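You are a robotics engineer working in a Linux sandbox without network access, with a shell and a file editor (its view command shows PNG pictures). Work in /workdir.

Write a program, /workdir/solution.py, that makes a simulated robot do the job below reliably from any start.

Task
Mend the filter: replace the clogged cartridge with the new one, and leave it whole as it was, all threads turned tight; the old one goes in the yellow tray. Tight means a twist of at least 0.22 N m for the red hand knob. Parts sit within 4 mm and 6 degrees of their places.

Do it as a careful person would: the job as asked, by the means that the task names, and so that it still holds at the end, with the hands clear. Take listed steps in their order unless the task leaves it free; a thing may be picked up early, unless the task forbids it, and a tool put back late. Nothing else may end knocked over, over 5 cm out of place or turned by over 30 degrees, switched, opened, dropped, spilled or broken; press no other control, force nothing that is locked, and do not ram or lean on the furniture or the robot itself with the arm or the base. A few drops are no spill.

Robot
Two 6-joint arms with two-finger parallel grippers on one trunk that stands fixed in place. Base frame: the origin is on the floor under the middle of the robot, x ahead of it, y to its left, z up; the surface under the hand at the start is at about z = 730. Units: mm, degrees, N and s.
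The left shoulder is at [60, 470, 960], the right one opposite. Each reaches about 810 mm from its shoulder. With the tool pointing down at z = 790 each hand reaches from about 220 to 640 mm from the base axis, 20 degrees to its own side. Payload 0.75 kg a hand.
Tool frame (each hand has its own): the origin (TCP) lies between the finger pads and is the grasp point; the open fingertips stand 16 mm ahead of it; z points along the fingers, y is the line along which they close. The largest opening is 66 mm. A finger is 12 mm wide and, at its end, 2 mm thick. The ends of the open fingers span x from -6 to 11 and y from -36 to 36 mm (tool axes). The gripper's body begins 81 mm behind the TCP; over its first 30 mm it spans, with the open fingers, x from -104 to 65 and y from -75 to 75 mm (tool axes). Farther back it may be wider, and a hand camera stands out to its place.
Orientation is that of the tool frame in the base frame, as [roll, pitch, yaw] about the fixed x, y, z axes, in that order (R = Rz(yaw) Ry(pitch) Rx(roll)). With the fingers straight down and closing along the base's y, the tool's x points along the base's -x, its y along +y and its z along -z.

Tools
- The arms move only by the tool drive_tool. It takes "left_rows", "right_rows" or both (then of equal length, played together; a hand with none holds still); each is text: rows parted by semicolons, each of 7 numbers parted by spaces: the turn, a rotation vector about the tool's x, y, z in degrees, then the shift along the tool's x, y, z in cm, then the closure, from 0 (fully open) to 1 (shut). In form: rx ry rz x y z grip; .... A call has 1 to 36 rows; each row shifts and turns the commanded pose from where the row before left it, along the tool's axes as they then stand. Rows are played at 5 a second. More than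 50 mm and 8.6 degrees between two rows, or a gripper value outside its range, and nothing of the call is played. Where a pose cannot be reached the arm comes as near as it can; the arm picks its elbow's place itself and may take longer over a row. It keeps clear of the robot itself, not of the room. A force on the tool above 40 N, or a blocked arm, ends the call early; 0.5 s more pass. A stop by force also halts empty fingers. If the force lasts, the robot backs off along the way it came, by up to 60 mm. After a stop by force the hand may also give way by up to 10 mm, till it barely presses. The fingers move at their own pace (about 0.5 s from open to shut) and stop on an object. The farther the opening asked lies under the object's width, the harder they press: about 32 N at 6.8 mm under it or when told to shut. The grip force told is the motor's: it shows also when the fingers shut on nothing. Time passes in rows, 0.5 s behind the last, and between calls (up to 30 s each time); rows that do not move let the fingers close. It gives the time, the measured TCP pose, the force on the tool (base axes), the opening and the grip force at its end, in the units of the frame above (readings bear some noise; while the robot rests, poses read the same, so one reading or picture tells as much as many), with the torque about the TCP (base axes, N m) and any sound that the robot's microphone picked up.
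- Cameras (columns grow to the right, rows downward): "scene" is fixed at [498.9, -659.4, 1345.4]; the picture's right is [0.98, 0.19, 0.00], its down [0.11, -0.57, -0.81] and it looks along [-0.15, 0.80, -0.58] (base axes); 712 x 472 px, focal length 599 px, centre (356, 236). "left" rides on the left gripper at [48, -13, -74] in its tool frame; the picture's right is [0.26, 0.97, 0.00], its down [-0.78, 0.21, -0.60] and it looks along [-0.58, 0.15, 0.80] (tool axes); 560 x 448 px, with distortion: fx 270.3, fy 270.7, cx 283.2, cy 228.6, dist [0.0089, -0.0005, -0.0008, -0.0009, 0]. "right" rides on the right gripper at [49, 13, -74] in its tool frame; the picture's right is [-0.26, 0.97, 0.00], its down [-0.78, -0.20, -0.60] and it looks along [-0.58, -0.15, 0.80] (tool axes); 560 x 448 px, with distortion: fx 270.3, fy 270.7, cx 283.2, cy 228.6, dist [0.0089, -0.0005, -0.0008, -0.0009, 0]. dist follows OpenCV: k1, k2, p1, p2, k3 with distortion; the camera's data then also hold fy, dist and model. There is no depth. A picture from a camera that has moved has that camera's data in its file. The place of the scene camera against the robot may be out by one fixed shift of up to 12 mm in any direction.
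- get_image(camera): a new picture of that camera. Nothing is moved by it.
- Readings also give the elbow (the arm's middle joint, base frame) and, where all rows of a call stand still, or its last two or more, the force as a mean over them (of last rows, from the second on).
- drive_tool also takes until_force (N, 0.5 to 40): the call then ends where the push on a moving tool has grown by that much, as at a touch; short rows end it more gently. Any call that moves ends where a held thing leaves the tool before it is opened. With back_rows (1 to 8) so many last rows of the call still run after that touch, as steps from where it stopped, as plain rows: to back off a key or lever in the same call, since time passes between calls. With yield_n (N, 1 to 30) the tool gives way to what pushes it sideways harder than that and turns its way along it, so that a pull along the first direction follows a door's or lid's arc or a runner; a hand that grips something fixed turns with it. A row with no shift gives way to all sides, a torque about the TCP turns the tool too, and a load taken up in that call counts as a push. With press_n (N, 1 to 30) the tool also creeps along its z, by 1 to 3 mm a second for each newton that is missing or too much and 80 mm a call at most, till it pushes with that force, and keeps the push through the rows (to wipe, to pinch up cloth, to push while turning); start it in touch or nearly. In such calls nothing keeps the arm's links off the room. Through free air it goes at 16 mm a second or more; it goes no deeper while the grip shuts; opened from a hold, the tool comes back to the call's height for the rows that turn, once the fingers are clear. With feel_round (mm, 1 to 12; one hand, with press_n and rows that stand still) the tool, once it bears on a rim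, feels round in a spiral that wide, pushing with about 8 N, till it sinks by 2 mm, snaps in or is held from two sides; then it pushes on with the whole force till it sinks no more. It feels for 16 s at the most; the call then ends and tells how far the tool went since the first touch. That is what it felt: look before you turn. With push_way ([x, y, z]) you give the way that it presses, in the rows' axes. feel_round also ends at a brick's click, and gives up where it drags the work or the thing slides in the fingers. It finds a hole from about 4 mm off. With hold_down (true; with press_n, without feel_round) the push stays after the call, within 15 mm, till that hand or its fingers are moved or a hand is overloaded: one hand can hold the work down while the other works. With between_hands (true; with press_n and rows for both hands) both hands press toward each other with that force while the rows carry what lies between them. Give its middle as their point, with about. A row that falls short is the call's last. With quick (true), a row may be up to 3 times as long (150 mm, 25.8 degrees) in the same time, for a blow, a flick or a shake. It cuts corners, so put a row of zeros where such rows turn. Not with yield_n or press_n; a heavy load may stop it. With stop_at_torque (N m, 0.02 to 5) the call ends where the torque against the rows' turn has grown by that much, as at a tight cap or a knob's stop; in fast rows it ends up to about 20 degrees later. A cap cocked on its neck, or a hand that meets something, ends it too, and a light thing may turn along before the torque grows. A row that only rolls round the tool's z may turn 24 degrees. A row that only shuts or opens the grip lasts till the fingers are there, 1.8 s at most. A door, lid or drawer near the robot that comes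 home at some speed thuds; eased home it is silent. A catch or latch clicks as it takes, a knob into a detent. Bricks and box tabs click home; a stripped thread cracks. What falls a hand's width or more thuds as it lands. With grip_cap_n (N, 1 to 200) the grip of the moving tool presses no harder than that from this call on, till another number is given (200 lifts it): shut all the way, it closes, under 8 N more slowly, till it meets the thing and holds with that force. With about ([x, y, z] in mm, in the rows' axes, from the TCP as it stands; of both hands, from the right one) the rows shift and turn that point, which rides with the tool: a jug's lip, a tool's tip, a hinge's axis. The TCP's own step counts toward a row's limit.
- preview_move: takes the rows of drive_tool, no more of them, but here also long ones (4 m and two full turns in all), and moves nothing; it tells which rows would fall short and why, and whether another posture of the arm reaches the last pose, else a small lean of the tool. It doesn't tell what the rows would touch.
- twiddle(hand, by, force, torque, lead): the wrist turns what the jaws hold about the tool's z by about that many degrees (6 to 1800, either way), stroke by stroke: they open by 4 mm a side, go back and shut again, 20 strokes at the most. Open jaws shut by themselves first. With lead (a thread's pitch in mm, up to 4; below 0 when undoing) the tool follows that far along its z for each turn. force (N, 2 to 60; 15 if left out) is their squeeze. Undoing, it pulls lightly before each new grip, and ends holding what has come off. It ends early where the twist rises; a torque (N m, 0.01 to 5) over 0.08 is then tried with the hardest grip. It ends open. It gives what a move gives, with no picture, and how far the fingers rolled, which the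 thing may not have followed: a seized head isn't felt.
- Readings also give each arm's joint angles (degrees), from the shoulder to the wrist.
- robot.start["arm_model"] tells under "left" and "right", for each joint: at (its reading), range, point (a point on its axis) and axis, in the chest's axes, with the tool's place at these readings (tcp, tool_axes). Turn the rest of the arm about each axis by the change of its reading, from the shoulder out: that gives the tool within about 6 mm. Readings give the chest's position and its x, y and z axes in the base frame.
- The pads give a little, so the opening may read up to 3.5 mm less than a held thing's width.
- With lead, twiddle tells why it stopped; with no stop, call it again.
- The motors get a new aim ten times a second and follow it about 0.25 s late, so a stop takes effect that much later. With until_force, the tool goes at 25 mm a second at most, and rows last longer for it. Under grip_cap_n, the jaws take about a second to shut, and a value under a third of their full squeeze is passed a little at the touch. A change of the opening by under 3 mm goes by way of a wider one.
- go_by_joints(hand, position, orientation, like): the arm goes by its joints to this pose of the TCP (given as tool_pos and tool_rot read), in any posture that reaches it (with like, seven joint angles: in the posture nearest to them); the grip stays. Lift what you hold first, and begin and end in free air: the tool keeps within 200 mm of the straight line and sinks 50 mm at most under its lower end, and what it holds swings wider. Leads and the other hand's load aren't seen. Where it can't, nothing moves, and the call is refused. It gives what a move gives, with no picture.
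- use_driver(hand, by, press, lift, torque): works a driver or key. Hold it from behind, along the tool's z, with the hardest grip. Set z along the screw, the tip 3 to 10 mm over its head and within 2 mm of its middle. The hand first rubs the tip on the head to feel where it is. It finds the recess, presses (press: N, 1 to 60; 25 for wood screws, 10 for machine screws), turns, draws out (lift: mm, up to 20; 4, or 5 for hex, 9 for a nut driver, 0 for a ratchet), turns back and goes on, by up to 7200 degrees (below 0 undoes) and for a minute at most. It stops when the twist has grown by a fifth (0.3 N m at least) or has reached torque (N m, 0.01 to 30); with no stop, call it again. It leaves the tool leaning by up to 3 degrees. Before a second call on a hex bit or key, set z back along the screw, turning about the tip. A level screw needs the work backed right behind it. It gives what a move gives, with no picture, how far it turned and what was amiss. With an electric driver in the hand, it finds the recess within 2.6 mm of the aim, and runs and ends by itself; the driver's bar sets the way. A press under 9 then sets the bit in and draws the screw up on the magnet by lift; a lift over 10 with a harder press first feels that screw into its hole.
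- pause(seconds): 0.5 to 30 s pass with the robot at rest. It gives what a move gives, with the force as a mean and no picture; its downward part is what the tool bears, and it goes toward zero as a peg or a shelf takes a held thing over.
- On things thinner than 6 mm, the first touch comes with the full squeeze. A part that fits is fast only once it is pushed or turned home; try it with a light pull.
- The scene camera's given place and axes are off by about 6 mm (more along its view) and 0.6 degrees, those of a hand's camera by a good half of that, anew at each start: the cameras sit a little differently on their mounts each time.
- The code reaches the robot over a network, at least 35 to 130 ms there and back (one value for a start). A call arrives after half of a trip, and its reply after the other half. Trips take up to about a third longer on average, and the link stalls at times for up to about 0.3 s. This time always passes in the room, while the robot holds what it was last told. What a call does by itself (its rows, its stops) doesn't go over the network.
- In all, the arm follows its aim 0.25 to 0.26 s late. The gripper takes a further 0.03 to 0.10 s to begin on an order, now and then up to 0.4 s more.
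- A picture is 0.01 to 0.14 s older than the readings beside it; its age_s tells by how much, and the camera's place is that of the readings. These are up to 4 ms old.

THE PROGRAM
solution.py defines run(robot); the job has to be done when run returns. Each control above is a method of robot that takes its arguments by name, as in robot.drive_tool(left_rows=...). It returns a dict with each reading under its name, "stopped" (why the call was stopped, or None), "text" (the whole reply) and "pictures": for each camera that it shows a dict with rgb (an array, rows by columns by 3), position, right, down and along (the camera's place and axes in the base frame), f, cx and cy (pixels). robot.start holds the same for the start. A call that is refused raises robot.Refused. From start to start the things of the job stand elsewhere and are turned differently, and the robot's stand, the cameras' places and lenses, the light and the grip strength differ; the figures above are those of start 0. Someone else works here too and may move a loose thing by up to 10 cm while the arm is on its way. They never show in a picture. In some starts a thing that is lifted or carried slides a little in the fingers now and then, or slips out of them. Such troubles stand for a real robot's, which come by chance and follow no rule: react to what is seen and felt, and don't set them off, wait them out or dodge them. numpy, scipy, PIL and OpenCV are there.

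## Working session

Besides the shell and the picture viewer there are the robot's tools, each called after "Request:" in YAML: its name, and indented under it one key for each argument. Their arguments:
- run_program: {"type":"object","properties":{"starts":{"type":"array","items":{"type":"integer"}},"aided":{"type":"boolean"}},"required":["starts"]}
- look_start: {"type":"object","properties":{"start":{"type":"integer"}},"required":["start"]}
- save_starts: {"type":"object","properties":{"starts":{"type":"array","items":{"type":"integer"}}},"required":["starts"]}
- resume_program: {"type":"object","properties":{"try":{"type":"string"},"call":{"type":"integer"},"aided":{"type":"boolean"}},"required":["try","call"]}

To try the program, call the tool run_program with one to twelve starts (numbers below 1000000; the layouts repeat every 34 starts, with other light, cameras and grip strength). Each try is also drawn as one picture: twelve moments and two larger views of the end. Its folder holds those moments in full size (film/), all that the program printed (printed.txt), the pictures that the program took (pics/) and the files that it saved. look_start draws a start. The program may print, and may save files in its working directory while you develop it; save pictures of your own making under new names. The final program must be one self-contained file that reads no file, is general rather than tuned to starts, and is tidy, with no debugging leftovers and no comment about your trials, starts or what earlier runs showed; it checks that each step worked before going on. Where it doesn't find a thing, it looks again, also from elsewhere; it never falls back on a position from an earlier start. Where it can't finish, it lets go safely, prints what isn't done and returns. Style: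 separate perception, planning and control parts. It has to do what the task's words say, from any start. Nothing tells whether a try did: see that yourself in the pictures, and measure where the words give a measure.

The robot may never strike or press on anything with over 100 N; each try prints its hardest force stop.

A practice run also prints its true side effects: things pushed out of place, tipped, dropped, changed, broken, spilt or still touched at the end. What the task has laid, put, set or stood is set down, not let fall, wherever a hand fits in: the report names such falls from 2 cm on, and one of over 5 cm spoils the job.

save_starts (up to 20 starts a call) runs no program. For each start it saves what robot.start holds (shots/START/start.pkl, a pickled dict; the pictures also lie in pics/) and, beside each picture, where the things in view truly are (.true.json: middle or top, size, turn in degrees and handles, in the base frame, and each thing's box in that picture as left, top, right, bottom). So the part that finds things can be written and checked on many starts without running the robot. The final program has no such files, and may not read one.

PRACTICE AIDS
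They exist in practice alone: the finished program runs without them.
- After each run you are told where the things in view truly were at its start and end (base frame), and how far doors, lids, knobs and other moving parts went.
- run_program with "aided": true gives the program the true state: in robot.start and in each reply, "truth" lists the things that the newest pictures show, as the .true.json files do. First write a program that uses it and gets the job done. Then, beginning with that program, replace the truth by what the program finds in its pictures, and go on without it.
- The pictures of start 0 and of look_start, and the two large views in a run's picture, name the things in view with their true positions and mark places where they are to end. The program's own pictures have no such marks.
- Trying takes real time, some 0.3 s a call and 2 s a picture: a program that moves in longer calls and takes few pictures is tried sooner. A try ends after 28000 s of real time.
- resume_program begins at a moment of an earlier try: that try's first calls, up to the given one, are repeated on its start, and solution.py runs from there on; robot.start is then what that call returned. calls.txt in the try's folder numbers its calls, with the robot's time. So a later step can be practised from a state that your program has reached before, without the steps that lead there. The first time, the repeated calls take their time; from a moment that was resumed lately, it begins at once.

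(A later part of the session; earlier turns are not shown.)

```bash
cd /workdir && cat src/e_plan.py; cat dev/rec.py dev/e4.py dev/e6.py dev/mk.sh dev/ed.py
```

```text
# ======================================================================================
# Planning: grasps, free places and routes
# ======================================================================================

WRIST_LENGTH = 200.0                    # from the wrist's centre to the grasp point
EASY_REACH, FULL_REACH = 555.0, 602.0   # from the shoulder to the wrist's centre
EASY_ROLL, FULL_ROLL = 158.0, 171.0     # of the last joint, either way
OVER_STUD = STUD_TOP + 14               # a part's foot at this height is clear of the stud

Plan = namedtuple("Plan", "cost pose hold")     # a tool pose, and the part's pose in the tool frame


def hand_points(opening):
    """Points on the outside of the hand, in the tool frame."""
    points = []
    for side in (-1, 1):
        for back in range(0, 91, 15):
            far, near = finger_corners(side, opening, back)
            points += [far, near, (far[0], near[1], far[2]), (near[0], far[1], far[2])]
    points += [(x, y, z) for x in (-27, 2, 32) for y in np.linspace(-75, 75, 7) for z in (-81, -105)]
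    points += [(x, y, z) for x in np.linspace(-104, 65, 8) for y in (-28, 0, 28) for z in (-75, -130)]
    points += [(x, y, -62) for x in (35, 65) for y in (-30, 0, 30)]
    points += [50 * level(angle) - back * EZ for angle in range(0, 360, 45) for back in (150, 200, 245)]
    return np.array(points, float)


OPEN_HAND = hand_points(FULL_OPENING)


def outline_points(part):
    ring = np.array([level(angle) for angle in range(0, 360, 30)] + [np.zeros(3)])
    return np.vstack([radius * ring + z * EZ for radius, height in part.bulk for z in (0, height / 2, height)])


def clearance(scene, points, without=None):
    """The least distance from the points to the wall, the bench and the things on it."""
    nipples = scene.pot @ Pose((0, NIPPLE_END, NIPPLE_Z), turn(90 * EX))
    drums = [(scene.pot, 82, PLATE[2]), (scene.pot, *POT_BODY), (scene.pot, 5, STUD_TOP), (nipples, 9, 2 * NIPPLE_END)]
    drums += [(part.pose, *size) for part in scene.parts if part is not without and part.pose is not None for size in part.bulk]
    gaps = [WALL_X - points[..., 0], points[..., 2] - scene.floor(points) + 3, (points - scene.stand)[..., ::2].max(-1)]
    for pose, radius, height in drums:
        local = pose.inverse()(points)
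        gaps.append(np.maximum(norm(local[..., :2]) - radius, abs(local[..., 2] - height / 2) - height / 2))
    local = scene.tray.inverse()(points)
    gaps.append(np.maximum(abs((abs(local[..., :2]) - TRAY[:2]).max(-1) + 2) - 2, local[..., 2] - TRAY[2]))
    return float(np.min(gaps))


def hold_for(part, lean):
    """How an upright part sits in a tool that leans by this much toward where its camera faces."""
    return Pose(part.grip * EZ, turn(-lean * EY) @ UPSIDE_DOWN).inverse()


def hover_height(part, upright=True):
    """How far above its grasp the fingertips are well over a part."""
    return 30 + (part.height - part.grip if upright else part.radius)


def raised(pose, height):
    """The tool pose moved up in the plane between its fingers."""
    closing = pose.R[:, 1]
    return pose.shifted(height * unit(EZ - closing[2] * closing))


def aligned(pose, hold, place, step=0):
    """The tool pose, turned least from this one, at which a part with this hold is at the place.

    The part's spin about its axis is free, or free by multiples of `step`.
    """
    R = turn_onto(pose.R @ hold.axis, place.axis) @ pose.R
    if step:
        R = turn(place.axis * wrapped(rotvec(place.R @ (R @ hold.R).T) @ place.axis, step)) @ R
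    return Pose(place.p - R @ hold.p, R)


def wrist_distance(arm, pose):
    """How far the wrist's centre is from the shoulder."""
    return norm(arm.in_base(pose)(-WRIST_LENGTH * EZ) - arm.kinematics.shoulder)


def to_shoulder(arm, point):
    """The level way from a point to the arm's shoulder."""
    return (arm.kinematics.shoulder - arm.kit(point)) * (1, 1, 0)


def slanted(scene, arm, part, place, pivot):
    """The place as the hand has to treat it.

    The knob is turned with the hand upright. On the stud that can be just out of reach, and the
    hand leans outward by a few degrees, about the point at height `pivot` on the knob's axis.
    """
    if part is not scene.knob or not scene.over_stud(place):
        return place
    highest = Pose(scene.on_stud(part.seat + part.grip + hover_height(part)).p, UPSIDE_DOWN)
    lean = np.clip(np.degrees((wrist_distance(arm, highest) - FULL_REACH + 1.5) / WRIST_LENGTH), 0, 8)
    tip = turn(lean * np.cross(EZ, unit(to_shoulder(arm, place.p))))
    return Pose(place(pivot * EZ), tip @ place.R) @ Pose(-pivot * EZ)


def grasp_place(scene, arm, part):
    return slanted(scene, arm, part, part.pose, part.grip)


def cheapest(plans):
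    return min(filter(None, plans), key=lambda plan: plan.cost, default=None)


def plan_reach(scene, arm, part, place, hold, rise, step=10):
    """The easiest tool pose with a part, held like this, at the place and `rise` above it; or None.

    The part may be spun about its axis by multiples of `step`.
    """
    rated = []
    for spin in range(0, 360, step):
        pose = place.spun(spin) @ hold.inverse()
        reach = max(wrist_distance(arm, pose), wrist_distance(arm, raised(pose, rise)))
        if reach < FULL_REACH and pose.axis[2] < -0.2:
            room = clearance(scene, pose(OPEN_HAND), part)
            if room > 6:
                flat_view, askew = max(0, 0.6 + pose.R[2] @ arm.camera.mount.axis), abs(pose.R[2, 1])
                cost = 0.02 * reach + max(0, reach - EASY_REACH) + 3 * max(0, 25 - room) + 40 * flat_view + 100 * askew
                rated.append(Plan(cost, pose, hold))
    best = None
    for plan in sorted(rated, key=lambda entry: entry.cost):
        if best and plan.cost > best.cost:
            break
        q, miss = arm.solve(plan.pose)
        inside = (abs(q - arm.kinematics.limits.T) > 7).all() and abs(q[ROLL]) < EASY_ROLL
        if miss < 1 and inside and q[WRIST] > 15 and abs(q[FOREARM]) < 100:
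            extra = 0.015 * abs(q[ROLL] - arm.joints[ROLL]) + max(0, 35 - q[WRIST])
            best = cheapest([best, plan._replace(cost=plan.cost + extra)])
    return best


def plan_grasp(scene, arm, part):
    """The grasp on an upright part with which it can be fitted, or None."""
    if not part.upright:
        return None
    rise = max(hover_height(part), (OVER_STUD - part.seat) * part.fitted)
    return plan_reach(scene, arm, part, grasp_place(scene, arm, part), hold_for(part, part.lean), rise, part.step or 10)


def can_stand(hold):
    """Whether a part that is held like this can be stood on its foot."""
    return hold.axis[2] < -0.3


def plan_any_grasp(scene, arm, part):
    """A grasp with which a loose part can be stood upright elsewhere, or at least laid better; or None."""
    place = part.pose
    if part.upright:
        holds = [(hold_for(part, lean), part.lean - lean) for lean in (part.lean, -25, -40)]
    else:
        across = unit(np.cross(EZ, place.axis) + 1e-3 * EY)
        place = Pose(place.p, np.column_stack([np.cross(across, place.axis), across, place.axis]))
        leans = [sign * lean for sign in (-1, 1) for lean in (30, 40, 50, 55, 60, 70)]
        holds = [(hold_for(part, lean), abs(abs(lean) - 45)) for lean in leans]
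        if part.reversible:
            holds += [(part.end_for_end(hold), extra + 100) for hold, extra in holds]
        else:
            holds += [(hold_for(part, lean), 100) for lean in (-140, -130, 130, 140)]
            holds += [(hold.shifted(back * EZ), extra + back) for hold, extra in holds for back in (6, 12)]
    plans = [(plan_reach(scene, arm, part, place, hold, hover_height(part, part.upright), part.step or 10), extra)
             for hold, extra in holds]
    return cheapest(plan._replace(cost=plan.cost + extra) for plan, extra in plans if plan)


def resting_poses(part, spot, tilt):
    """The ways in which a part can rest with this tilt and its middle over a spot."""
    for heading in range(0, 360, 30) if tilt else [0]:
        R = turn(heading * EZ) @ turn(tilt * EY)
        yield Pose(spot + dict(part.rests)[tilt] * EZ - R[:, 2] * (1, 1, 0) * part.height / 2, R)


def free_spot(scene, part, users, spared=(), tilt=0):
    """The best free place for a part.

    users: the arms that have to reach it, each with its hold. spared: other parts, each with a place kept for it.
    """
    radius = np.hypot(part.radius, part.height / 2) + 20 if tilt else part.radius
    spots = np.column_stack([grid((140, 10), (400, 10)) - (40, 0), np.zeros(29 * 81)])
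    on_bench = (spots[:, 0] > BENCH_EDGE_X + radius + 10) & (abs(spots[:, 1]) < BENCH_END - radius)
    spots = spots[on_board(spots, radius if tilt else min(radius, 30) + 4) | (~on_board(spots, -radius - 8) & on_bench)]
    spots[:, 2] = np.where(on_board(spots), BOARD_Z, BENCH_Z)
    room = [norm(np.maximum(abs(pose.inverse()(spots)[:, :2]) - half, 0))
            for pose, half in ((scene.pot, (PLATE[0], NIPPLE_END)), (scene.tray, TRAY[:2]))]
    for other in scene.parts:
        if other is not part and other.pose is not None and not other.fitted:
            room.append(norm(spots[:, :2] - other.middle[:2]) - (other.radius if other.upright else other.height / 1.7) - 10)
    room += [norm(spots - place.p) - other.radius - 10 for other, place in spared]
    room = np.min(room, axis=0) - radius
    distance = np.array([norm(to_shoulder(arm, spots)) for arm, _ in users])
    cost = 2 * np.maximum(0, 30 - room) + 0.05 * norm(spots - scene.pot.p) + 60 * ~on_board(spots)
    cost += 0.5 * np.maximum(0, distance.max(0) - 540) + np.maximum(0, 330 - distance.min(0))
    best = None
    for k in [k for k in np.argsort(cost) if room[k] > 6 and distance[:, k].max() < 640][:40 if tilt else 150]:
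        if best and cost[k] > best.cost - 11:
            break
        for place in resting_poses(part, spots[k], tilt):
            plans = [plan_reach(scene, arm, part, place, hold, hover_height(part, not tilt), 90 if tilt else 20)
                     for arm, hold in users]
            if all(plans):
                best = cheapest([best, Plan(cost[k] + max(plan.cost for plan in plans), place, None)])
    if best is None:
        raise Trouble(f"there is no free place for the {part.name}")
    return best.pose


def within_reach(arm, pose):
    """The pose, drawn in toward the shoulder as far as needed."""
    inward = unit(to_shoulder(arm, pose.p))
    for _ in range(3):
        pose = pose.shifted(inward * max(0, wrist_distance(arm, pose) - FULL_REACH + 1))
    return pose


def route(scene, arm, goal):
    """Joint angles that lead to the goal, over everything in the way and no higher than needed."""
    points = hand_points(arm.width)
    if arm.part:
        points = np.vstack([points, arm.hold(outline_points(arm.part))])
    start, end = arm.pose, arm.solve(goal)[0]
    needed = min(20, *(clearance(scene, pose(points), arm.part) - 3 for pose in (start, goal)))
    best = None
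    for height in [0, *np.arange(max(start.p[2], goal.p[2]), 1130, 20)]:
        corners = [arm.joints]
        for pose, seed in ((start, arm.joints), (goal, end)):
            if height > pose.p[2]:
                corners.append(arm.solve(within_reach(arm, pose.shifted((height - pose.p[2]) * EZ)), seed)[0])
        path = joint_path(arm, corners + [end])
        room = clearance(scene, np.array([arm.pose_at(q)(points) for q in path]), arm.part)
        if room >= needed:
            return path
        if best is None or room > best[0]:
            best = room, path
    if best[0] < min(needed, 5) - 3:
        raise Trouble("there is no free way for the arm")
    return best[1]


def eased(count):
    """The shares of a way that is gone in about `count` rows, slowly at both ends."""
    pace = np.ones(count) if count < 2 else np.r_[0.4, np.ones(count - 1), 0.45, 0.2]
    return np.cumsum(pace) / pace.sum()


def joint_path(arm, corners, speed=36):
    path = []
    for a, b in zip(corners, corners[1:]):
        J = arm.kinematics.velocities((a + b) / 2)[1]
        count = int(max(norm(J[3:] @ (b - a)) / speed, norm(J[:3] @ (b - a)) / 7.5)) + 1
        path += [a + share * (b - a) for share in eased(count)]
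    return path


def straight_path(arm, goal, speed):
    """Joint angles along the straight line to a pose, `speed` mm a row."""
    start, path, q = arm.pose, [], arm.joints
    twist = start.twist_to(goal)
    for share in eased(int(max(norm(twist[3:]) / speed, norm(twist[:3]) / 6)) + 1):
        q = arm.solve(start.nudged(twist * share), q)[0]
        path.append(q)
    return path


def with_roll(arm, pose, roll):
    """The tool pose spun so that the last joint stands at this angle."""
    return pose.spun(arm.solve(pose)[0][ROLL] - roll)



# ---------------- development wrapper ----------------
import pickle, time, traceback, io
np.set_printoptions(precision=1, suppress=True, linewidth=220)
TRUE = {"old cartridge": "clogged cartridge", "new cartridge": "new cartridge", "hood": "filter hood", "knob": "red hand knob", "pot": "dust filter pot", "tray": "yellow tray"}
class Rec:
    def __init__(s, robot, first=0):
        s._r=robot; s.start=robot.start; s.Refused=robot.Refused; s.log=[('start',{},robot.start)]; s.truth={}; s.first=first; s.out=open('trace.txt','w'); s.looks=[]; s.P=None; s.last=robot.start
        s._t(robot.start)
    def _t(s,o):
        for t in o.get('truth',[]) or []:
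            if 'centre' in t: s.truth[t['name']]=t
        if 'filter kit board' in s.truth: s.P=vec(*s.truth['filter kit board']['centre'][:2],0)+(10,0,0)
    def __getattr__(s,n):
        if n.startswith('__'): raise AttributeError(n)
        f=getattr(s._r,n)
        def g(**k):
            o=f(**k); s.log.append((n,k,o)); s._t(o)
            if n!='get_image': s.last=o
            return o
        return g
    @property
    def n(s): return s.first+len(s.log)-1
    def say(s,*a): print(s.n,*a,file=s.out,flush=True)
    def tr(s,name):
        t=s.truth.get(TRUE.get(name))
        return f"T({' '.join('%d'%round(v) for v in vec(*t['centre'])-s.P)} y{t['yaw']:.0f} t{t['tilt']})" if t and s.P is not None else ''
    def save(s):
        slim=[(n,k,{a:({c:{x:y for x,y in d.items() if x!='rgb'} for c,d in b.items()} if a=='pictures' and b and n!='start' else b) for a,b in o.items()}) for n,k,o in s.log]
        pickle.dump((slim,s.looks),open('log.pkl','wb'))
REC=None
def plain(x):
    return {'p':x.p,'R':x.R} if isinstance(x,Pose) else x
def extra(o):
    return ' | '.join(l for l in o['text'].split('\n') if not l.startswith(('t:','left_','right_','chest','left joints allow','right joints allow')))
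def wrap(cls,name,before=None,after=None):
    f=getattr(cls,name)
    def g(self,*a,**k):
        if before: before(self,*a,**k)
        try: r=f(self,*a,**k)
        except Trouble as e:
            if cls is Arm and name=='_play': after(self,None,*a,**k)
            raise
        if after: after(self,r,*a,**k)
        return r
    setattr(cls,name,g)
def _after_play(a,r,steps,**k):
    p=a.pose; o=REC.last
    REC.say(f"{a.side[0]} t{o['t']:.1f} r{len(steps)} p{p.p} q{a.joints} F{a.force} Tz{a.torque@p.axis:.2f} w{a.width}", (f"held{a.held_pose.p}{np.degrees(a.held_pose.axis[:2])}" if a.part else f"tilt{np.degrees(p.axis[:2])}"), {x:y for x,y in k.items() if x!='grip_cap_n'} or '', extra(o))
wrap(Arm,'_play',after=_after_play)
def _after_look(a,pic,data=None):
    REC.looks.append(dict(n=REC.n,side=a.side,data=data or REC.log[-1][2]['pictures'][a.side],tool=plain(a.pose),read=plain(a.read),mount=plain(a.camera.mount),gain=a.camera.gain,width=a.width,part=a.part and a.part.name,hold=plain(a.hold),pot=plain(a.scene.pot),parts={p.name:plain(p.pose) for p in a.scene.parts},truth=dict(REC.truth),P=REC.P,located=pic.located))
    REC.say(f"  look {a.side[0]} {int(pic.located)} b{pic.board.count}/{pic.board.tried} pl{pic.plate.count}/{pic.plate.tried} dq{a.offsets} err{a.error} pot{a.scene.pot.p[:2]} y{bearing(a.scene.pot.R[:,0]):.1f} {REC.tr('pot')}",
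            f"hold{a.hold(a.hold.inverse().p*EZ)} lean{np.degrees(np.arctan2(a.hold.axis[0],-a.hold.axis[2])):.1f},{np.degrees(a.hold.axis[1]):.1f} mid{a.held_pose(a.part.height/2*EZ)} {REC.tr(a.part.name)}" if a.part else '')
wrap(Arm,'look',after=_after_look)
wrap(HandCamera,'measure_hold',after=lambda s,r,*a: r is None and REC.say('  hold not seen'))
wrap(Scene,'find',after=lambda s,r,pic,part,*a,**k: REC.say(f"  find {part.name} {r}", part.pose is not None and f"{part.middle} tilt{angle_between(part.pose.axis,EZ):.0f} y{bearing(part.pose.R[:,0]):.0f}", REC.tr(part.name)))
wrap(Scene,'find_stud',after=lambda s,r,pic: s.hood.fitted and REC.say(f'  stud {r.p} play {s.stud_play}'))
wrap(Scene,'find_pot',after=lambda s,r,pic: REC.say(f'  find_pot {r} {s.pot.p} y{bearing(s.pot.R[:,0]):.1f}',REC.tr('pot')))
wrap(Scene,'find_tray',after=lambda s,r,pic: REC.say(f"  tray {r} {s.tray.p} y{bearing(s.tray.R[:,0]):.0f}", REC.tr('tray')))
for _n in [n for n,f in vars(Job).items() if callable(f) and not n.startswith('_') and n not in ('survey','steps','use','to_shoulder','close_on','locate_hands','spare_places','release')]:
    wrap(Job,_n,before=lambda s,*a,_n=_n,**k: REC.say('==',_n,*[getattr(x,'name',getattr(x,'side',x.p if isinstance(x,Pose) else x if isinstance(x,(int,float)) else '')) for x in a]))
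class _P(pickle.Pickler):
    def persistent_id(s,o):
        if o is REC: return 'robot'
        if isinstance(o,type) and globals().get(o.__name__) is o and o.__module__!='scipy.spatial.transform._rotation': return 'cls:'+o.__name__
class _U(pickle.Unpickler):
    def persistent_load(s,i): return REC if i=='robot' else globals()[i[4:]]
def checkpoint(job,tag):
    _P(open(f'ck_{REC.n}.pkl','wb')).dump(job); print('checkpoint',tag,'call',REC.n,'t',REC.last.get('t'))
def restore(robot,path):
    global REC
    REC=Rec(robot,int(path.rsplit('_',1)[1][:-4])); job=_U(open(path,'rb')).load()
    fresh=Job(robot) if 0 else Scene()
    for a,b in zip(job.scene.parts,fresh.parts): a.drums,a.head=b.drums,b.head
    for k,v in vars(fresh).items(): vars(job.scene).setdefault(k,v)
    if REC.P is None: REC.P=job.arms[0].kit.p.round(-1)
    return job
def begin(robot):
    global REC
    REC=Rec(robot); return Job(REC)
def do_steps(job,first=0,last=99):
    for name,step in job.steps()[first:last]:
        step(); checkpoint(job,name)
_attempt=attempt
def attempt(robot,name,*actions):
    try:
        for action in actions: action()
    except (Trouble,robot.Refused) as e:
        REC.say(f'!!! {name}: {e}'); print(REC.n,f'{name}: {e}'); checkpoint(JOB,'trouble'); return False
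    checkpoint(JOB,name); return True
def go(job,first=0,last=99):
    global JOB
    JOB=job; robot=REC; steps=job.steps()
    try:
        for index,(name,step) in list(enumerate(steps))[first:last]:
            if not (attempt(robot,name,step) or any(attempt(robot,name,job.recover,step) for _ in range(RETRIES))):
                job.give_up(); print("Not done:", name); return
        print('DONE')
    except Exception: REC.say(traceback.format_exc()); print(traceback.format_exc()[-600:])
    finally: REC.save()
def run(robot):
    go(begin(robot))
def run(robot):
    job=restore(robot,'/workdir/runs/010_start33/ck_150.pkl')
    arm,knob,scene=job.near,job.scene.knob,job.scene
    try:
        scene.find_stud(arm.look())
        job.screw_on_knob()
        checkpoint(job,'started')
        for k in range(10):
            job.regrip(arm,STROKE_START)
            checkpoint(job,'regripped')
            if not arm.roll_to(-STROKE_END,speed=23 if scene.rise(knob)>2.3 else 5,stop_at_torque=0.1): break
        checkpoint(job,'seated')
        for k in range(25):
            arm.roll_to(arm.aim[ROLL]-2)
            if abs(arm.twist)>0.42 or arm.aim[ROLL]<-168: break
        arm.look()
        for k in range(22):
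            arm.roll_to(arm.aim[ROLL]+2)
        arm.look()
    except Exception: REC.say(traceback.format_exc()); print(traceback.format_exc()[-400:])
    finally: REC.save()
#!/bin/bash
cd /workdir; cat src/*.py dev/rec.py dev/$1 > solution.py; python3 -m py_compile solution.py
def sub(f,a,b,n=1):
    f='/workdir/'+f; s=open(f).read(); assert s.count(a)>=1,(f,a); open(f,'w').write(s.replace(a,b) if n==0 else s.replace(a,b,n))
def cut(f,a,b,new):
    f='/workdir/'+f; s=open(f).read(); i=s.index(a); j=s.index(b,i) if b else len(s); open(f,'w').write(s[:i]+new+s[j:])
```

```bash
cd /workdir && awk '$1>=14 && $1<=82' runs/014_start9/trace.txt | cut -c1-215
```

```text
14 r t28.2 r2 p[ -0.   -0.1 894.3] q[ 51.   53.6  35.1   4.4  87.6 165. ] F[-0.7 -0.1  0.5] Tz-0.00 w52.0 tilt[1.9 3.5]  
15 r t32.0 r16 p[ -0.7  -0.3 891.7] q[  51.2   53.6   35.5    4.2   87.4 -159.4] F[-6.5 -8.7 -2.2] Tz-0.05 w52.0 tilt[2.  3.2]  
16   look r 1 b118/144 pl19/22 dq[ 1.6  0.2  0.3 -3.6 -0.5  3.6] err[ 0.1 -0.3 -0.1  7.  -0.8 -0.1] pot[-0.4 -0.1] y0.1 T(0 0 813 y-90 t0) 
16   find knob True [ -0.5   0.1 886.7] tilt0 y151 T(0 0 887 y60 t0)
17 r t33.5 r4 p[ -0.7  -0.  893.6] q[  51.3   53.6   35.3    3.9   87.5 -157.8] F[-4.3 -4.8 -2.5] Tz0.04 w52.0 tilt[2.3 3.1]  
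18 r t35.0 r3 p[ -0.6   0.1 894.5] q[  51.3   53.9   34.4    3.8   88.2 -157.8] F[4.7 7.1 6. ] Tz-0.02 w37.0 tilt[2.2 2.9]  
19 r t38.8 r16 p[ -0.3  -0.2 895. ] q[ 51.3  53.9  34.4   3.8  88.2 164.4] F[4.2 5.  7.2] Tz0.04 w37.0 held[ -0.5   0.1 875.2][ 0.3 -0.8]  
19 == regrip right -150.0
20 r t40.0 r2 p[  0.6  -0.7 895.1] q[ 51.2  53.8  34.6   3.6  88.  164.7] F[-1.1 -1.6 -0.8] Tz0.01 w52.0 tilt[2.5 2.9]  
21 r t43.8 r16 p[  0.4   0.7 894.4] q[  51.3   53.8   34.6    3.8   87.7 -159.2] F[5.9 8.4 1.8] Tz-0.05 w52.0 tilt[2.4 3.2]  
22   look r 1 b123/147 pl29/33 dq[ 1.6  0.2  0.3 -3.6 -0.4  3.6] err[ 0.1 -0.3 -0.1  7.  -0.9 -0.2] pot[-0.4 -0. ] y0.1 T(0 0 813 y-90 t0) 
22   find knob True [ -0.4   0.1 887.7] tilt0 y113 T(0 0 888 y23 t0)
23 r t45.3 r3 p[ -0.8   0.8 893.7] q[  51.3   53.7   34.8    3.9   87.7 -159.5] F[-5.4 -6.4 -1.7] Tz0.02 w37.0 tilt[2.3 3.2]  
24 r t49.1 r16 p[  0.    0.  893.9] q[ 51.2  53.7  34.9   3.8  87.7 164.3] F[7.8 9.5 5.6] Tz0.09 w37.0 held[ -0.6  -0.1 875.9][ 0.4 -0.8]  
24 == regrip right -150.0
25 r t50.3 r2 p[ -0.2  -0.2 894. ] q[ 51.2  53.6  35.    3.9  87.6 164.6] F[-2.8 -4.2 -1.1] Tz0.00 w52.0 tilt[2.3 3.1]  
26 r t54.1 r16 p[  0.9   0.3 893.2] q[  51.3   53.7   35.1    3.6   87.3 -159.4] F[6.8 7.6 2.1] Tz-0.01 w52.0 tilt[2.6 3.2]  
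27   look r 1 b121/145 pl25/30 dq[ 1.6  0.2  0.3 -3.6 -0.4  3.6] err[ 0.1 -0.4 -0.1  7.2 -1.  -0. ] pot[-0.4 -0.1] y0.2 T(0 0 813 y-90 t0) 
27   find knob True [ -0.4   0.1 888.8] tilt0 y78 T(0 0 889 y-13 t0)
28 r t55.9 r4 p[  0.3  -0.1 897.6] q[  51.3   54.2   33.3    3.7   89.1 -158.8] F[-1.7 -3.1 -1.2] Tz-0.01 w52.0 tilt[2.3 2.9]  
29 r t57.3 r3 p[ -0.2   0.4 897.5] q[  51.3   54.    33.7    3.9   88.7 -158.8] F[6.2 9.6 6.1] Tz-0.03 w37.0 tilt[2.3 3.1]  
30 r t61.0 r16 p[  0.1  -0.2 897.9] q[ 51.2  53.8  33.9   3.9  88.7 164.7] F[ -8.9 -10.1  -0.2] Tz0.06 w37.0 held[ -0.3  -0.1 877.2][ 0.4 -0.8]  
30 == regrip right -150.0
31 r t62.2 r2 p[  1.3   0.8 897.7] q[ 51.3  53.8  33.9   3.6  88.2 164.9] F[4.1 5.1 0.8] Tz0.03 w52.0 tilt[2.7 3.3]  
32 r t66.0 r16 p[  0.7   0.8 898.6] q[  51.3   53.9   33.7    3.7   88.5 -158.8] F[3.7 2.7 1.2] Tz-0.02 w52.0 tilt[2.6 3.2]  
33   look r 1 b126/150 pl29/33 dq[ 1.6  0.2  0.2 -3.6 -0.4  3.6] err[ 0.1 -0.3 -0.1  7.1 -1.2  0. ] pot[-0.2  0. ] y0.2 T(0 0 813 y-90 t0) 
33   find knob True [ -0.2   0.1 890.1] tilt0 y40 T(0 0 890 y-49 t0)
34 r t67.6 r3 p[ -0.3   1.3 898.8] q[  51.4   53.9   33.6    3.7   88.7 -158.8] F[1.9 2.5 3. ] Tz-0.01 w37.0 tilt[2.5 3.2]  
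35 r t71.4 r16 p[  0.9   1.1 898.6] q[ 51.2  53.6  34.2   3.8  88.  164.6] F[8.  9.3 5.6] Tz0.09 w36.2 held[  0.    0.7 878. ][ 0.2 -1.1]  
35 == comes_free right
36 r t72.8 r4 p[  1.4   0.2 898.7] q[ 51.2  53.5  34.4   3.7  87.9 165. ] F[11.3 13.4  0. ] Tz0.02 w36.2 held[  0.5  -0.2 878. ][ 0.1 -1. ]  
37 r t73.8 r1 p[  1.2  -0.1 898.6] q[ 51.2  52.9  35.6   3.7  87.  165. ] F[-4.8 -6.5 -7.5] Tz-0.01 w36.2 held[  0.4  -0.4 877.9][-0.1 -1.2]  
37 == regrip right -150.0
38 r t75.0 r2 p[  1.3  -0.1 898.9] q[ 51.2  52.9  35.5   3.7  87.1 165. ] F[-3.4 -3.8 -1.5] Tz-0.02 w52.2 tilt[2.9 3.6]  
39 r t78.8 r16 p[  2.    0.6 905.1] q[  51.2   53.1   34.     3.7   88.3 -159.8] F[ -8.3 -11.2  -2.9] Tz0.03 w52.2 tilt[3.  3.8]  
40   look r 1 b133/154 pl31/35 dq[ 1.6  0.2  0.2 -3.5 -0.4  3.6] err[ 0.1 -0.4 -0.1  6.9 -0.9  0. ] pot[ 0.4 -0.5] y-0.4 T(1 0 813 y-90 t0) 
40   find knob True [  0.4  -0.5 891. ] tilt0 y0 T(1 0 891 y-91 t0)
41 r t80.3 r4 p[  0.3  -1.1 899.1] q[  51.2   53.7   33.9    3.8   88.9 -163.6] F[-0.1  0.4  0.5] Tz0.02 w52.2 tilt[2.3 2.9]  
42 r t81.7 r3 p[  0.2  -0.6 899. ] q[  51.2   53.7   33.9    3.8   88.7 -163.6] F[5.5 5.3 5.4] Tz0.01 w37.0 tilt[2.4 3. ]  
43 r t85.6 r16 p[  0.4  -0.8 899.3] q[ 51.1  53.6  34.2   4.   88.5 164.6] F[4.2 3.7 6.9] Tz0.06 w37.0 held[  0.4  -0.4 879.2][ 0.4 -0.9]  
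43 == comes_free right
44 r t87.0 r4 p[  0.1  -1.  899.5] q[ 51.1  53.4  34.4   4.   88.5 164.9] F[ -2.3  -3.2 -11.7] Tz0.04 w37.0 held[  0.1  -0.6 879.4][ 0.5 -0.8]  
45 r t88.1 r1 p[  0.1  -1.  899.4] q[ 51.1  53.   35.3   3.9  87.7 164.9] F[-7.6 -9.4 -9.2] Tz0.00 w36.8 held[  0.2  -0.5 879.3][ 0.2 -1. ]  
45 == regrip right -150.0
46 r t89.3 r2 p[  0.   -0.5 899.4] q[ 51.1  53.2  34.8   4.   88.  164.9] F[3.3 4.5 1.7] Tz-0.05 w51.8 tilt[2.4 3.4]  
47 r t93.1 r16 p[  0.7  -0.3 904.4] q[  51.2   53.    34.2    3.9   88.5 -159.1] F[ -8.2 -10.1  -2.5] Tz0.02 w51.8 tilt[2.7 3.6]  
48   look r 1 b130/151 pl30/34 dq[ 1.6  0.2  0.2 -3.5 -0.4  3.7] err[ 0.1 -0.4 -0.2  6.7 -0.8  0.1] pot[ 0.5 -0.5] y-0.4 T(1 0 813 y-90 t0) 
48   find knob True [  0.2  -0.4 892.2] tilt0 y-34 T(1 0 892 y-123 t0)
49 r t94.7 r4 p[  1.3   0.5 901.8] q[  51.2   53.7   33.4    3.8   88.8 -161.9] F[2.  3.4 1.6] Tz-0.03 w51.8 tilt[2.7 3.4]  
50 r t96.1 r3 p[  0.8   1.2 901.8] q[  51.3   53.7   33.5    3.8   88.7 -161.9] F[0.6 0.2 0.9] Tz0.04 w36.8 tilt[2.7 3.5]  
51 r t100.0 r16 p[  1.1   1.1 905.5] q[ 51.2  53.2  33.8   3.7  88.4 164.7] F[-2.  -2.6 -0.3] Tz0.01 w36.5 held[ -0.2   0.4 883.9][ 0.1 -1.1]  
51 == comes_free right
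52 r t101.4 r4 p[  0.7   0.8 907.1] q[ 51.2  52.9  33.9   3.8  88.5 164.8] F[-2.1 -2.8 -2.9] Tz-0.00 w36.5 held[ -0.6   0.2 885.6][ 0.2 -1.2]  
53 r t102.2 r1 p[  1.    0.8 904.7] q[ 51.2  53.   34.3   3.8  88.1 164.9] F[3.2 3.2 1.5] Tz0.00 w36.5 held[ -0.3   0.1 883.2][ 0.2 -1.2]  
53 == regrip right -150.0
54 r t103.4 r2 p[  0.7   1.1 905. ] q[ 51.2  53.1  34.    3.9  88.4 164.8] F[-0.8  0.1 -1.4] Tz0.03 w52.5 tilt[2.8 3.9]  
55 r t107.2 r16 p[  0.7   0.3 905.3] q[  51.2   53.1   34.     3.8   88.6 -158.9] F[-5.2 -8.2 -3.4] Tz-0.01 w52.5 tilt[2.8 3.6]  
56   look r 1 b132/154 pl29/34 dq[ 1.6  0.2  0.2 -3.5 -0.4  3.7] err[ 0.1 -0.4 -0.1  6.7 -0.8  0.2] pot[ 0.6 -0.5] y-0.3 T(1 0 813 y-90 t0) 
56   find knob True [  0.5  -0.3 892.2] tilt0 y-64 T(1 0 892 y-154 t0)
57 r t108.7 r4 p[  0.2   0.1 901.8] q[  51.2   53.7   33.4    3.9   89.1 -156. ] F[-7.4 -8.1 -1.9] Tz0.06 w52.5 tilt[2.4 3.3]  
58 r t110.1 r3 p[  0.3   0.6 903.2] q[  51.3   53.9   32.8    3.8   89.5 -156.1] F[1.7 1.6 2.5] Tz0.01 w37.0 tilt[2.5 3.2]  
59 r t112.0 r15 p[-21.3  11.1 905.4] q[ 53.   53.3  33.5   5.5  90.2 -45.2] F[-16.7  -9.5  -2.4] Tz0.03 w0.0 tilt[0.5 3.6]  stopped in row 7 (right hand): the held thing left the tool; the commanded pose is now the 
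59 !!! take off the knob: the knob slipped out of the fingers
59 == recover
59 == come_clear
60 r t112.8 r1 p[-22.   13.3 905.8] q[ 53.1  52.8  34.4   5.6  89.2 -45.7] F[ 3.4 12.6  6.7] Tz0.02 w0.0 tilt[0.9 4.2]  
61 r t114.3 r2 p[-12.4   6.1 903.5] q[ 52.2  52.5  35.5   4.7  88.3 -45.5] F[4.7 6.1 1.5] Tz0.03 w66.0 tilt[1.7 3.8]  
62 r t116.5 r8 p[ -5.2  -0.5 943.9] q[ 51.3  52.8  27.2   4.8  95.6 -45.5] F[-6.1 -6.8 -3.5] Tz-0.01 w66.0 tilt[2.1 4.4]  
63   look r 1 b60/67 pl41/42 dq[ 1.6  0.3  0.2 -3.5 -0.4  3.7] err[ 0.1 -0.3 -0.1  6.1 -0.8  0.4] pot[ 0.7 -0.5] y0.0 T(1 0 813 y-90 t0) 
63   find_pot True [  0.7  -0.5 742. ] y0.0 T(1 0 813 y-90 t0)
63   find knob True [  0.6  -0.7 892. ] tilt0 y-61 T(2 0 892 y-150 t0)
63 == take_off knob
63 == fetch knob right
63 == pick right knob 
63 == park left
64 r t118.2 r4 p[  6.   -5.4 941.9] q[ 50.7  54.4  24.4   3.   96.6 -45.3] F[0.5 2.  1.7] Tz-0.02 w66.0 tilt[3.5 3.3]  
65   look r 1 b71/77 pl9/12 dq[ 1.5  0.3  0.1 -3.5 -0.3  3.7] err[ 0.1 -0.2 -0.1  5.7 -0.6  0.6] pot[ 0.7 -0.5] y0.0 T(1 0 813 y-90 t0) 
65   find knob True [  0.2  -0.7 892.7] tilt0 y-61 T(2 0 892 y-150 t0)
66 r t120.7 r9 p[  6.1  -2.6 907.2] q[ 50.8  53.4  33.1   2.9  88.9 -44.8] F[-8.3 -9.6 -1.8] Tz0.03 w66.0 tilt[3.5 3.3]  
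67   look r 1 b48/48 pl9/10 dq[ 1.5  0.3  0.1 -3.5 -0.3  3.7] err[ 0.2 -0.2 -0.1  6.  -0.7  1.3] pot[ 0.7 -0.5] y0.0 T(1 0 813 y-90 t0) 
67   find knob True [  0.1  -0.9 892.7] tilt0 y-61 T(2 0 892 y-150 t0)
68 r t122.3 r4 p[  3.4  -3.3 897. ] q[ 50.9  53.6  34.8   3.4  88.  -44.9] F[-6.5 -8.  -1.2] Tz0.02 w66.0 tilt[2.5 2.9]  
69 r t123.8 r4 p[  0.2  -1.2 897.9] q[ 51.2  53.6  34.7   3.6  88.2 -44.9] F[-0.9 -1.8 -0.6] Tz0.03 w66.0 tilt[2.3 3. ]  
70 r t125.3 r4 p[  0.2  -1.9 897.6] q[ 51.2  53.3  35.2   3.5  87.9 -44.8] F[-4.8 -6.3 -2.3] Tz0.03 w66.0 tilt[2.4 2.9]  
71 r t126.7 r4 p[  0.1  -2.  894.3] q[ 51.2  53.9  34.7   3.5  88.3 -44.8] F[4.9 7.1 1.2] Tz-0.01 w66.0 tilt[2.2 2.6]  
72 r t128.1 r4 p[ -0.2  -1.9 902.6] q[ 51.2  52.9  35.    3.6  88.3 -44.8] F[-5.3 -6.6 -2.5] Tz0.00 w66.0 tilt[2.5 3.1]  
73 r t130.0 r3 p[  0.7  -0.9 908.2] q[ 51.2  52.6  34.5   3.5  88.4 -44.8] F[7.6 8.8 9.3] Tz-0.03 w37.2 tilt[2.9 3.6]  
73 == unscrew right
74 r t132.8 r11 p[ -0.5  -2.  908.3] q[ 51.2  52.8  34.2   3.5  89.1 164.3] F[-1.2 -2.1  1.8] Tz0.01 w37.0 held[  2.5   1.  881.2][-5.3 -5.5]  
74 == comes_free right
75 r t134.2 r4 p[ -0.5  -2.  908.4] q[ 51.2  52.6  34.5   3.5  88.9 164.6] F[7.8 9.5 1.6] Tz0.01 w37.0 held[  2.5   1.1 881.3][-5.3 -5.6]  
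76 r t135.1 r1 p[  0.6  -1.4 912.1] q[ 51.3  52.5  34.1   3.2  89.  164.5] F[-6.5 -8.8 -3.8] Tz0.03 w37.0 held[  3.8   1.7 885. ][-5.8 -5.8]  
76 == regrip right -150.0
77 r t136.3 r2 p[  0.7  -0.8 917.4] q[ 51.2  52.5  33.    3.4  89.8 164.6] F[-7.6 -9.7 -3.7] Tz-0.00 w52.0 tilt[3.1 3.7]  
78 r t140.1 r16 p[  0.2  -1.4 916.1] q[  51.3   52.5   33.3    3.3   89.7 -160.1] F[ -8.3 -10.2  -3. ] Tz0.00 w52.0 tilt[3.  3.5]  heard: thud
79   look r 1 b150/173 pl26/30 dq[ 1.5  0.3  0.1 -3.5 -0.3  3.7] err[ 0.2 -0.5 -0.1  5.9 -0.7  0.5] pot[ 1.  -0.4] y-0.1 T(2 0 813 y-90 t0) 
79   find knob True [-141.3   92.4  749.4] tilt87 y-177 T(-152 99 753 y-137 t83)
79 !!! take off the knob: the knob is not to be seen on its stud
79 == recover
79 == come_clear
80 r t141.5 r1 p[  0.7  -0.7 922.3] q[  51.3   52.5   32.     3.4   90.7 -160. ] F[-6.1 -8.  -2.8] Tz-0.01 w52.0 tilt[3.5 3.8]  heard: thud
81 r t142.9 r2 p[  1.   -0.3 919.6] q[  51.2   52.4   32.6    3.4   90.  -160.1] F[5.6 6.1 2.2] Tz-0.00 w66.0 tilt[3.6 3.9]  
82 r t145.3 r8 p[ -4.1  -4.8 961.6] q[  51.5   52.    25.3    3.2   97.6 -160.2] F[4.5 6.9 1.4] Tz0.01 w66.0 tilt[3.8 3.9]  
```

```bash
cd /workdir && awk '$1>=84 && $1<=116' runs/014_start8/trace.txt | cut -c1-235; cat runs/014_start8/printed.txt | head -30; ls runs/014_start8
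```

```text
84 l t164.6 r3 p[ -0.1   0.4 902.7] q[  45.2   53.4   34.4    0.6   89.4 -159.9] F[ 7.4 -8.2  7. ] Tz0.00 w37.0 tilt[ 2.9 -2.8]  
85 l t168.3 r16 p[ -1.3  -0.1 904.4] q[ 45.4  53.5  33.8   0.5  90.1 164.6] F[-7.1  6.9 -0.3] Tz-0.00 w37.0 held[ -1.    0.5 882.4][-1.  -0.8]  
85 == comes_free left
86 l t169.7 r4 p[ -1.4  -0.1 904.5] q[ 45.4  53.2  34.5   0.5  89.6 165. ] F[ 9.1 -9.4 -0.2] Tz-0.02 w37.0 held[ -1.1   0.4 882.5][-1.1 -0.6]  
87 l t170.5 r1 p[ -0.9  -0.9 909.2] q[ 45.4  53.   33.8   0.6  89.9 164.9] F[ 1.9 -2.7  1.1] Tz0.04 w37.0 held[ -0.5  -0.5 887.2][-1.4 -0.3]  
87 == regrip left -150.0
88 l t171.7 r2 p[ -1.3  -1.4 909.1] q[ 45.4  53.1  33.7   0.6  90.  165. ] F[ 1.8 -3.1  0.7] Tz-0.04 w51.9 tilt[ 3.1 -3.1]  
89 l t175.4 r16 p[ -1.1  -0.7 906.7] q[  45.4   53.2   34.     0.5   89.8 -159.7] F[ 2.4 -2.2 -0.1] Tz0.01 w51.9 tilt[ 3.  -2.9]  
90   look l 1 b52/66 pl22/26 dq[ 0.3 -0.5  1.  -0.7 -2.  -1.6] err[ 0.1  0.1  0.1 -5.3  1.2  0.1] pot[ 0.3 -0.3] y-0.1 T(0 0 813 y-90 t0) 
90   find knob True [ -0.5  -0.2 892.8] tilt0 y46 T(0 0 892 y-44 t0)
91 l t176.9 r4 p[  0.3  -1.  902.3] q[  45.3   54.5   32.3    0.6   90.7 -159.3] F[ 1.7 -1.6  0.7] Tz-0.00 w51.9 tilt[ 2.6 -2.6]  
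92 l t178.3 r3 p[  0.7  -0.6 902.1] q[  45.3   54.4   32.5    0.5   90.5 -159.3] F[ 8.3 -8.   6.4] Tz-0.01 w36.7 tilt[ 2.8 -2.6]  
93 l t182.1 r16 p[  0.8  -1.1 906.7] q[ 45.2  54.1  32.2   0.8  90.7 164.7] F[-7.3  7.3 -2.4] Tz0.00 w36.5 held[  0.6   0.  885.4][-1.1 -0.2]  
93 == comes_free left
94 l t183.5 r4 p[ -0.1  -0.8 905.5] q[ 45.3  54.   32.7   0.7  90.6 164.7] F[-2.   1.3 -2.4] Tz0.02 w36.5 held[ -0.3   0.4 884.2][-1.  -0.4]  
95 l t184.2 r1 p[ -0.   -0.8 905.7] q[ 45.3  54.   32.6   0.6  90.6 164.7] F[ 0.9 -1.2 -0.4] Tz0.03 w36.5 held[ -0.2   0.4 884.4][-1.1 -0.4]  
95 == regrip left -150.0
96 l t185.4 r2 p[  0.2  -1.7 909.2] q[ 45.3  54.   32.    0.8  91.  164.7] F[-7.2  6.3 -1.5] Tz-0.01 w52.6 tilt[ 2.9 -3.1]  
97 l t189.2 r16 p[ -0.1  -1.5 907.1] q[  45.3   53.9   32.5    0.9   90.6 -159.1] F[ 2.3 -2.1  0.7] Tz-0.01 w52.6 tilt[ 2.7 -3.1]  
98   look l 1 b51/62 pl26/30 dq[ 0.3 -0.4  1.  -0.7 -2.  -1.6] err[ 0.1  0.1  0.  -5.4  1.2  0.1] pot[ 0.5 -0.4] y-0.1 T(0 0 813 y-90 t0) 
98   find knob True [ -0.4  -0.1 893. ] tilt0 y13 T(0 0 892 y-77 t0)
99 l t190.7 r4 p[  0.2  -0.8 904. ] q[  45.3   53.9   33.2    0.7   90.1 -155.8] F[ 4.9 -4.6  1.6] Tz-0.00 w52.6 tilt[ 2.9 -2.9]  
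100 l t192.1 r4 p[ -1.1   0.  898. ] q[  45.3   54.    34.     0.6   89.6 -155.3] F[ 1.2 -0.4 -1.3] Tz0.02 w52.6 tilt[ 2.5 -2.5]  
101 l t193.5 r4 p[ -1.   -0.6 900.1] q[  45.3   53.9   33.9    0.7   89.6 -155.7] F[-1.8  2.3 -1. ] Tz-0.00 w52.6 tilt[ 2.6 -2.7]  
102 l t194.9 r3 p[ -0.2   0.1 900.2] q[  45.3   54.    33.6    0.5   89.9 -155.7] F[ 6.2 -4.6  2.3] Tz0.01 w36.7 tilt[ 2.7 -2.5]  
103 l t197.2 r15 p[ -2.   -0.  905.6] q[45.3 53.1 34.4  0.9 89.7 11.4] F[ 4.8 -4.7  1.7] Tz0.01 w0.0 tilt[ 2.7 -3. ]  stopped in row 9 (left hand): the held thing left the tool; the commanded pose is now the measured one
103 !!! take off the knob: the knob slipped out of the fingers
103 == recover
103 == come_clear
104 l t198.0 r1 p[ -3.6   0.8 905.3] q[45.3 53.1 34.3  0.9 90.3 10.1] F[-1.   1.2 -1.6] Tz-0.04 w0.0 tilt[ 2.3 -2.7]  
105 l t199.4 r2 p[ 10.6  16.4 906.9] q[43.6 52.6 35.1 -0.2 90.   9.7] F[-1.7 12.2 -4.5] Tz0.03 w64.9 tilt[ 3.3 -1.9]  
106 l t201.6 r8 p[ -6.5   3.3 951.2] q[45.3 53.4 25.1  1.  99.   8. ] F[ 3.4 -3.4  0.7] Tz-0.01 w66.0 tilt[ 2.5 -2.9]  
107   look l 1 b100/112 pl0/35 dq[ 0.3 -0.4  1.  -0.7 -2.  -1.7] err[ 0.  -0.  -0.  -5.8  0.7 -0.2] pot[ 0.5 -0.4] y-0.1 T(-19 -33 813 y-62 t0) 
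107   find_pot False [  0.5  -0.4 742. ] y-0.1 T(-19 -33 813 y-62 t0)
107   find knob False [ -0.4  -0.1 893. ] tilt0 y13 T(-19 -33 892 y-100 t0)
107 == search knob
107 == park right
108 l t205.2 r11 p[-139.8   73.7 1026.1] q[51.3 16.5 74.   0.7 90.3 52.3] F[-3.3  3.7 -2.5] Tz-0.02 w66.0 tilt[ 0.4 -0.4]  
109   look l 1 b199/231 pl1/60 dq[ 0.2 -0.6  1.2 -0.7 -2.  -1.7] err[ 0.1 -0.5  0.  -6.7 -1.  -3.4] pot[ 0.5 -0.4] y-0.1 T(-19 -33 813 y-62 t0) 
109   find_pot True [-18.9 -33.2 742. ] y27.7 T(-19 -33 813 y-62 t0)
109   find knob False [-19.8 -32.9 893. ] tilt0 y13 T(-19 -33 892 y-100 t0)
109 == park right
110 l t208.2 r9 p[-135.6  170.6 1023.7] q[41.1  3.4 91.6  1.2 86.1 67.7] F[ 1.4 -0.8  1.6] Tz-0.01 w66.0 tilt[ 0.4 -0.5]  
111   look l 1 b105/160 pl31/35 dq[ 0.1 -0.6  1.3 -0.7 -2.1 -1.8] err[ 0.1 -0.7  0.1 -7.7 -1.9 -3.3] pot[-19.4 -33.5] y27.8 T(-19 -33 813 y-62 t0) 
111   find_pot True [-19.6 -33.7 742. ] y27.7 T(-19 -33 813 y-62 t0)
111   find knob False [-20.5 -33.4 893. ] tilt0 y13 T(-19 -33 892 y-100 t0)
111 == park left
112 l t211.1 r11 p[-160.8  371.6 1032.5] q[  9.4 -18.  112.6   1.6  86.7  66.6] F[0.7 0.8 0. ] Tz-0.01 w66.0 tilt[ 0.6 -0.9]  
113 r t216.5 r24 p[-139.9 -170.  1019.3] q[ 50.7  15.3  77.    5.4  87.  -51.5] F[ 0.4 -1.1 -0.6] Tz-0.00 w66.0 tilt[ 0.4 -0.8]  
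114   look r 1 b219/230 pl34/53 dq[ 1.8  0.4 -0.1 -5.5  0.8  0.4] err[-0.1 -0.2 -0.1  2.1  2.8 -1.3] pot[-18.9 -33.8] y27.7 T(-19 -33 813 y-62 t0) 
114   find_pot True [-18.8 -33.7 742. ] y27.9 T(-19 -33 813 y-62 t0)
114   find knob False [-19.7 -33.4 893. ] tilt0 y13 T(-19 -33 892 y-100 t0)
114 == park right
115 r t220.2 r14 p[-167.7 -470.4 1031.2] q[  8.7 -22.1 117.3   6.4  83.7 -50.5] F[2.6 1.3 2.1] Tz-0.01 w66.0 tilt[0.2 0.8]  
116 l t224.0 r16 p[-140.6  249.8 1016.8] q[ 31.1  -4.7 102.6   0.9  85.    7. ] F[ 0.  -0.5 -1.6] Tz0.01 w66.0 tilt[-0.6  0.6]  
checkpoint find the kit call 0 t 0.0
checkpoint stand up the new cartridge call 28 t 61.0
103 take off the knob: the knob slipped out of the fingers
checkpoint trouble call 103 t 197.2
122 take off the knob: the knob is not to be seen
checkpoint trouble call 122 t 234.1
143 take off the knob: the knob is not to be seen
checkpoint trouble call 143 t 276.5
164 take off the knob: the knob is not to be seen
checkpoint trouble call 164 t 318.6
185 take off the knob: the knob is not to be seen
checkpoint trouble call 185 t 361.0
checkpoint letting go call 187 t 364.5
checkpoint letting go call 187 t 364.5
checkpoint letting go call 187 t 364.5
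checkpoint letting go call 187 t 364.5
checkpoint letting go call 187 t 364.5
checkpoint letting go call 188 t 366.9
Not done: take off the knob
calls.txt
ck_0.pkl
ck_103.pkl
ck_122.pkl
ck_143.pkl
ck_164.pkl
ck_185.pkl
ck_187.pkl
ck_188.pkl
ck_28.pkl
film
film.png
log.pkl
pics
printed.txt
solution.py
trace.txt
```

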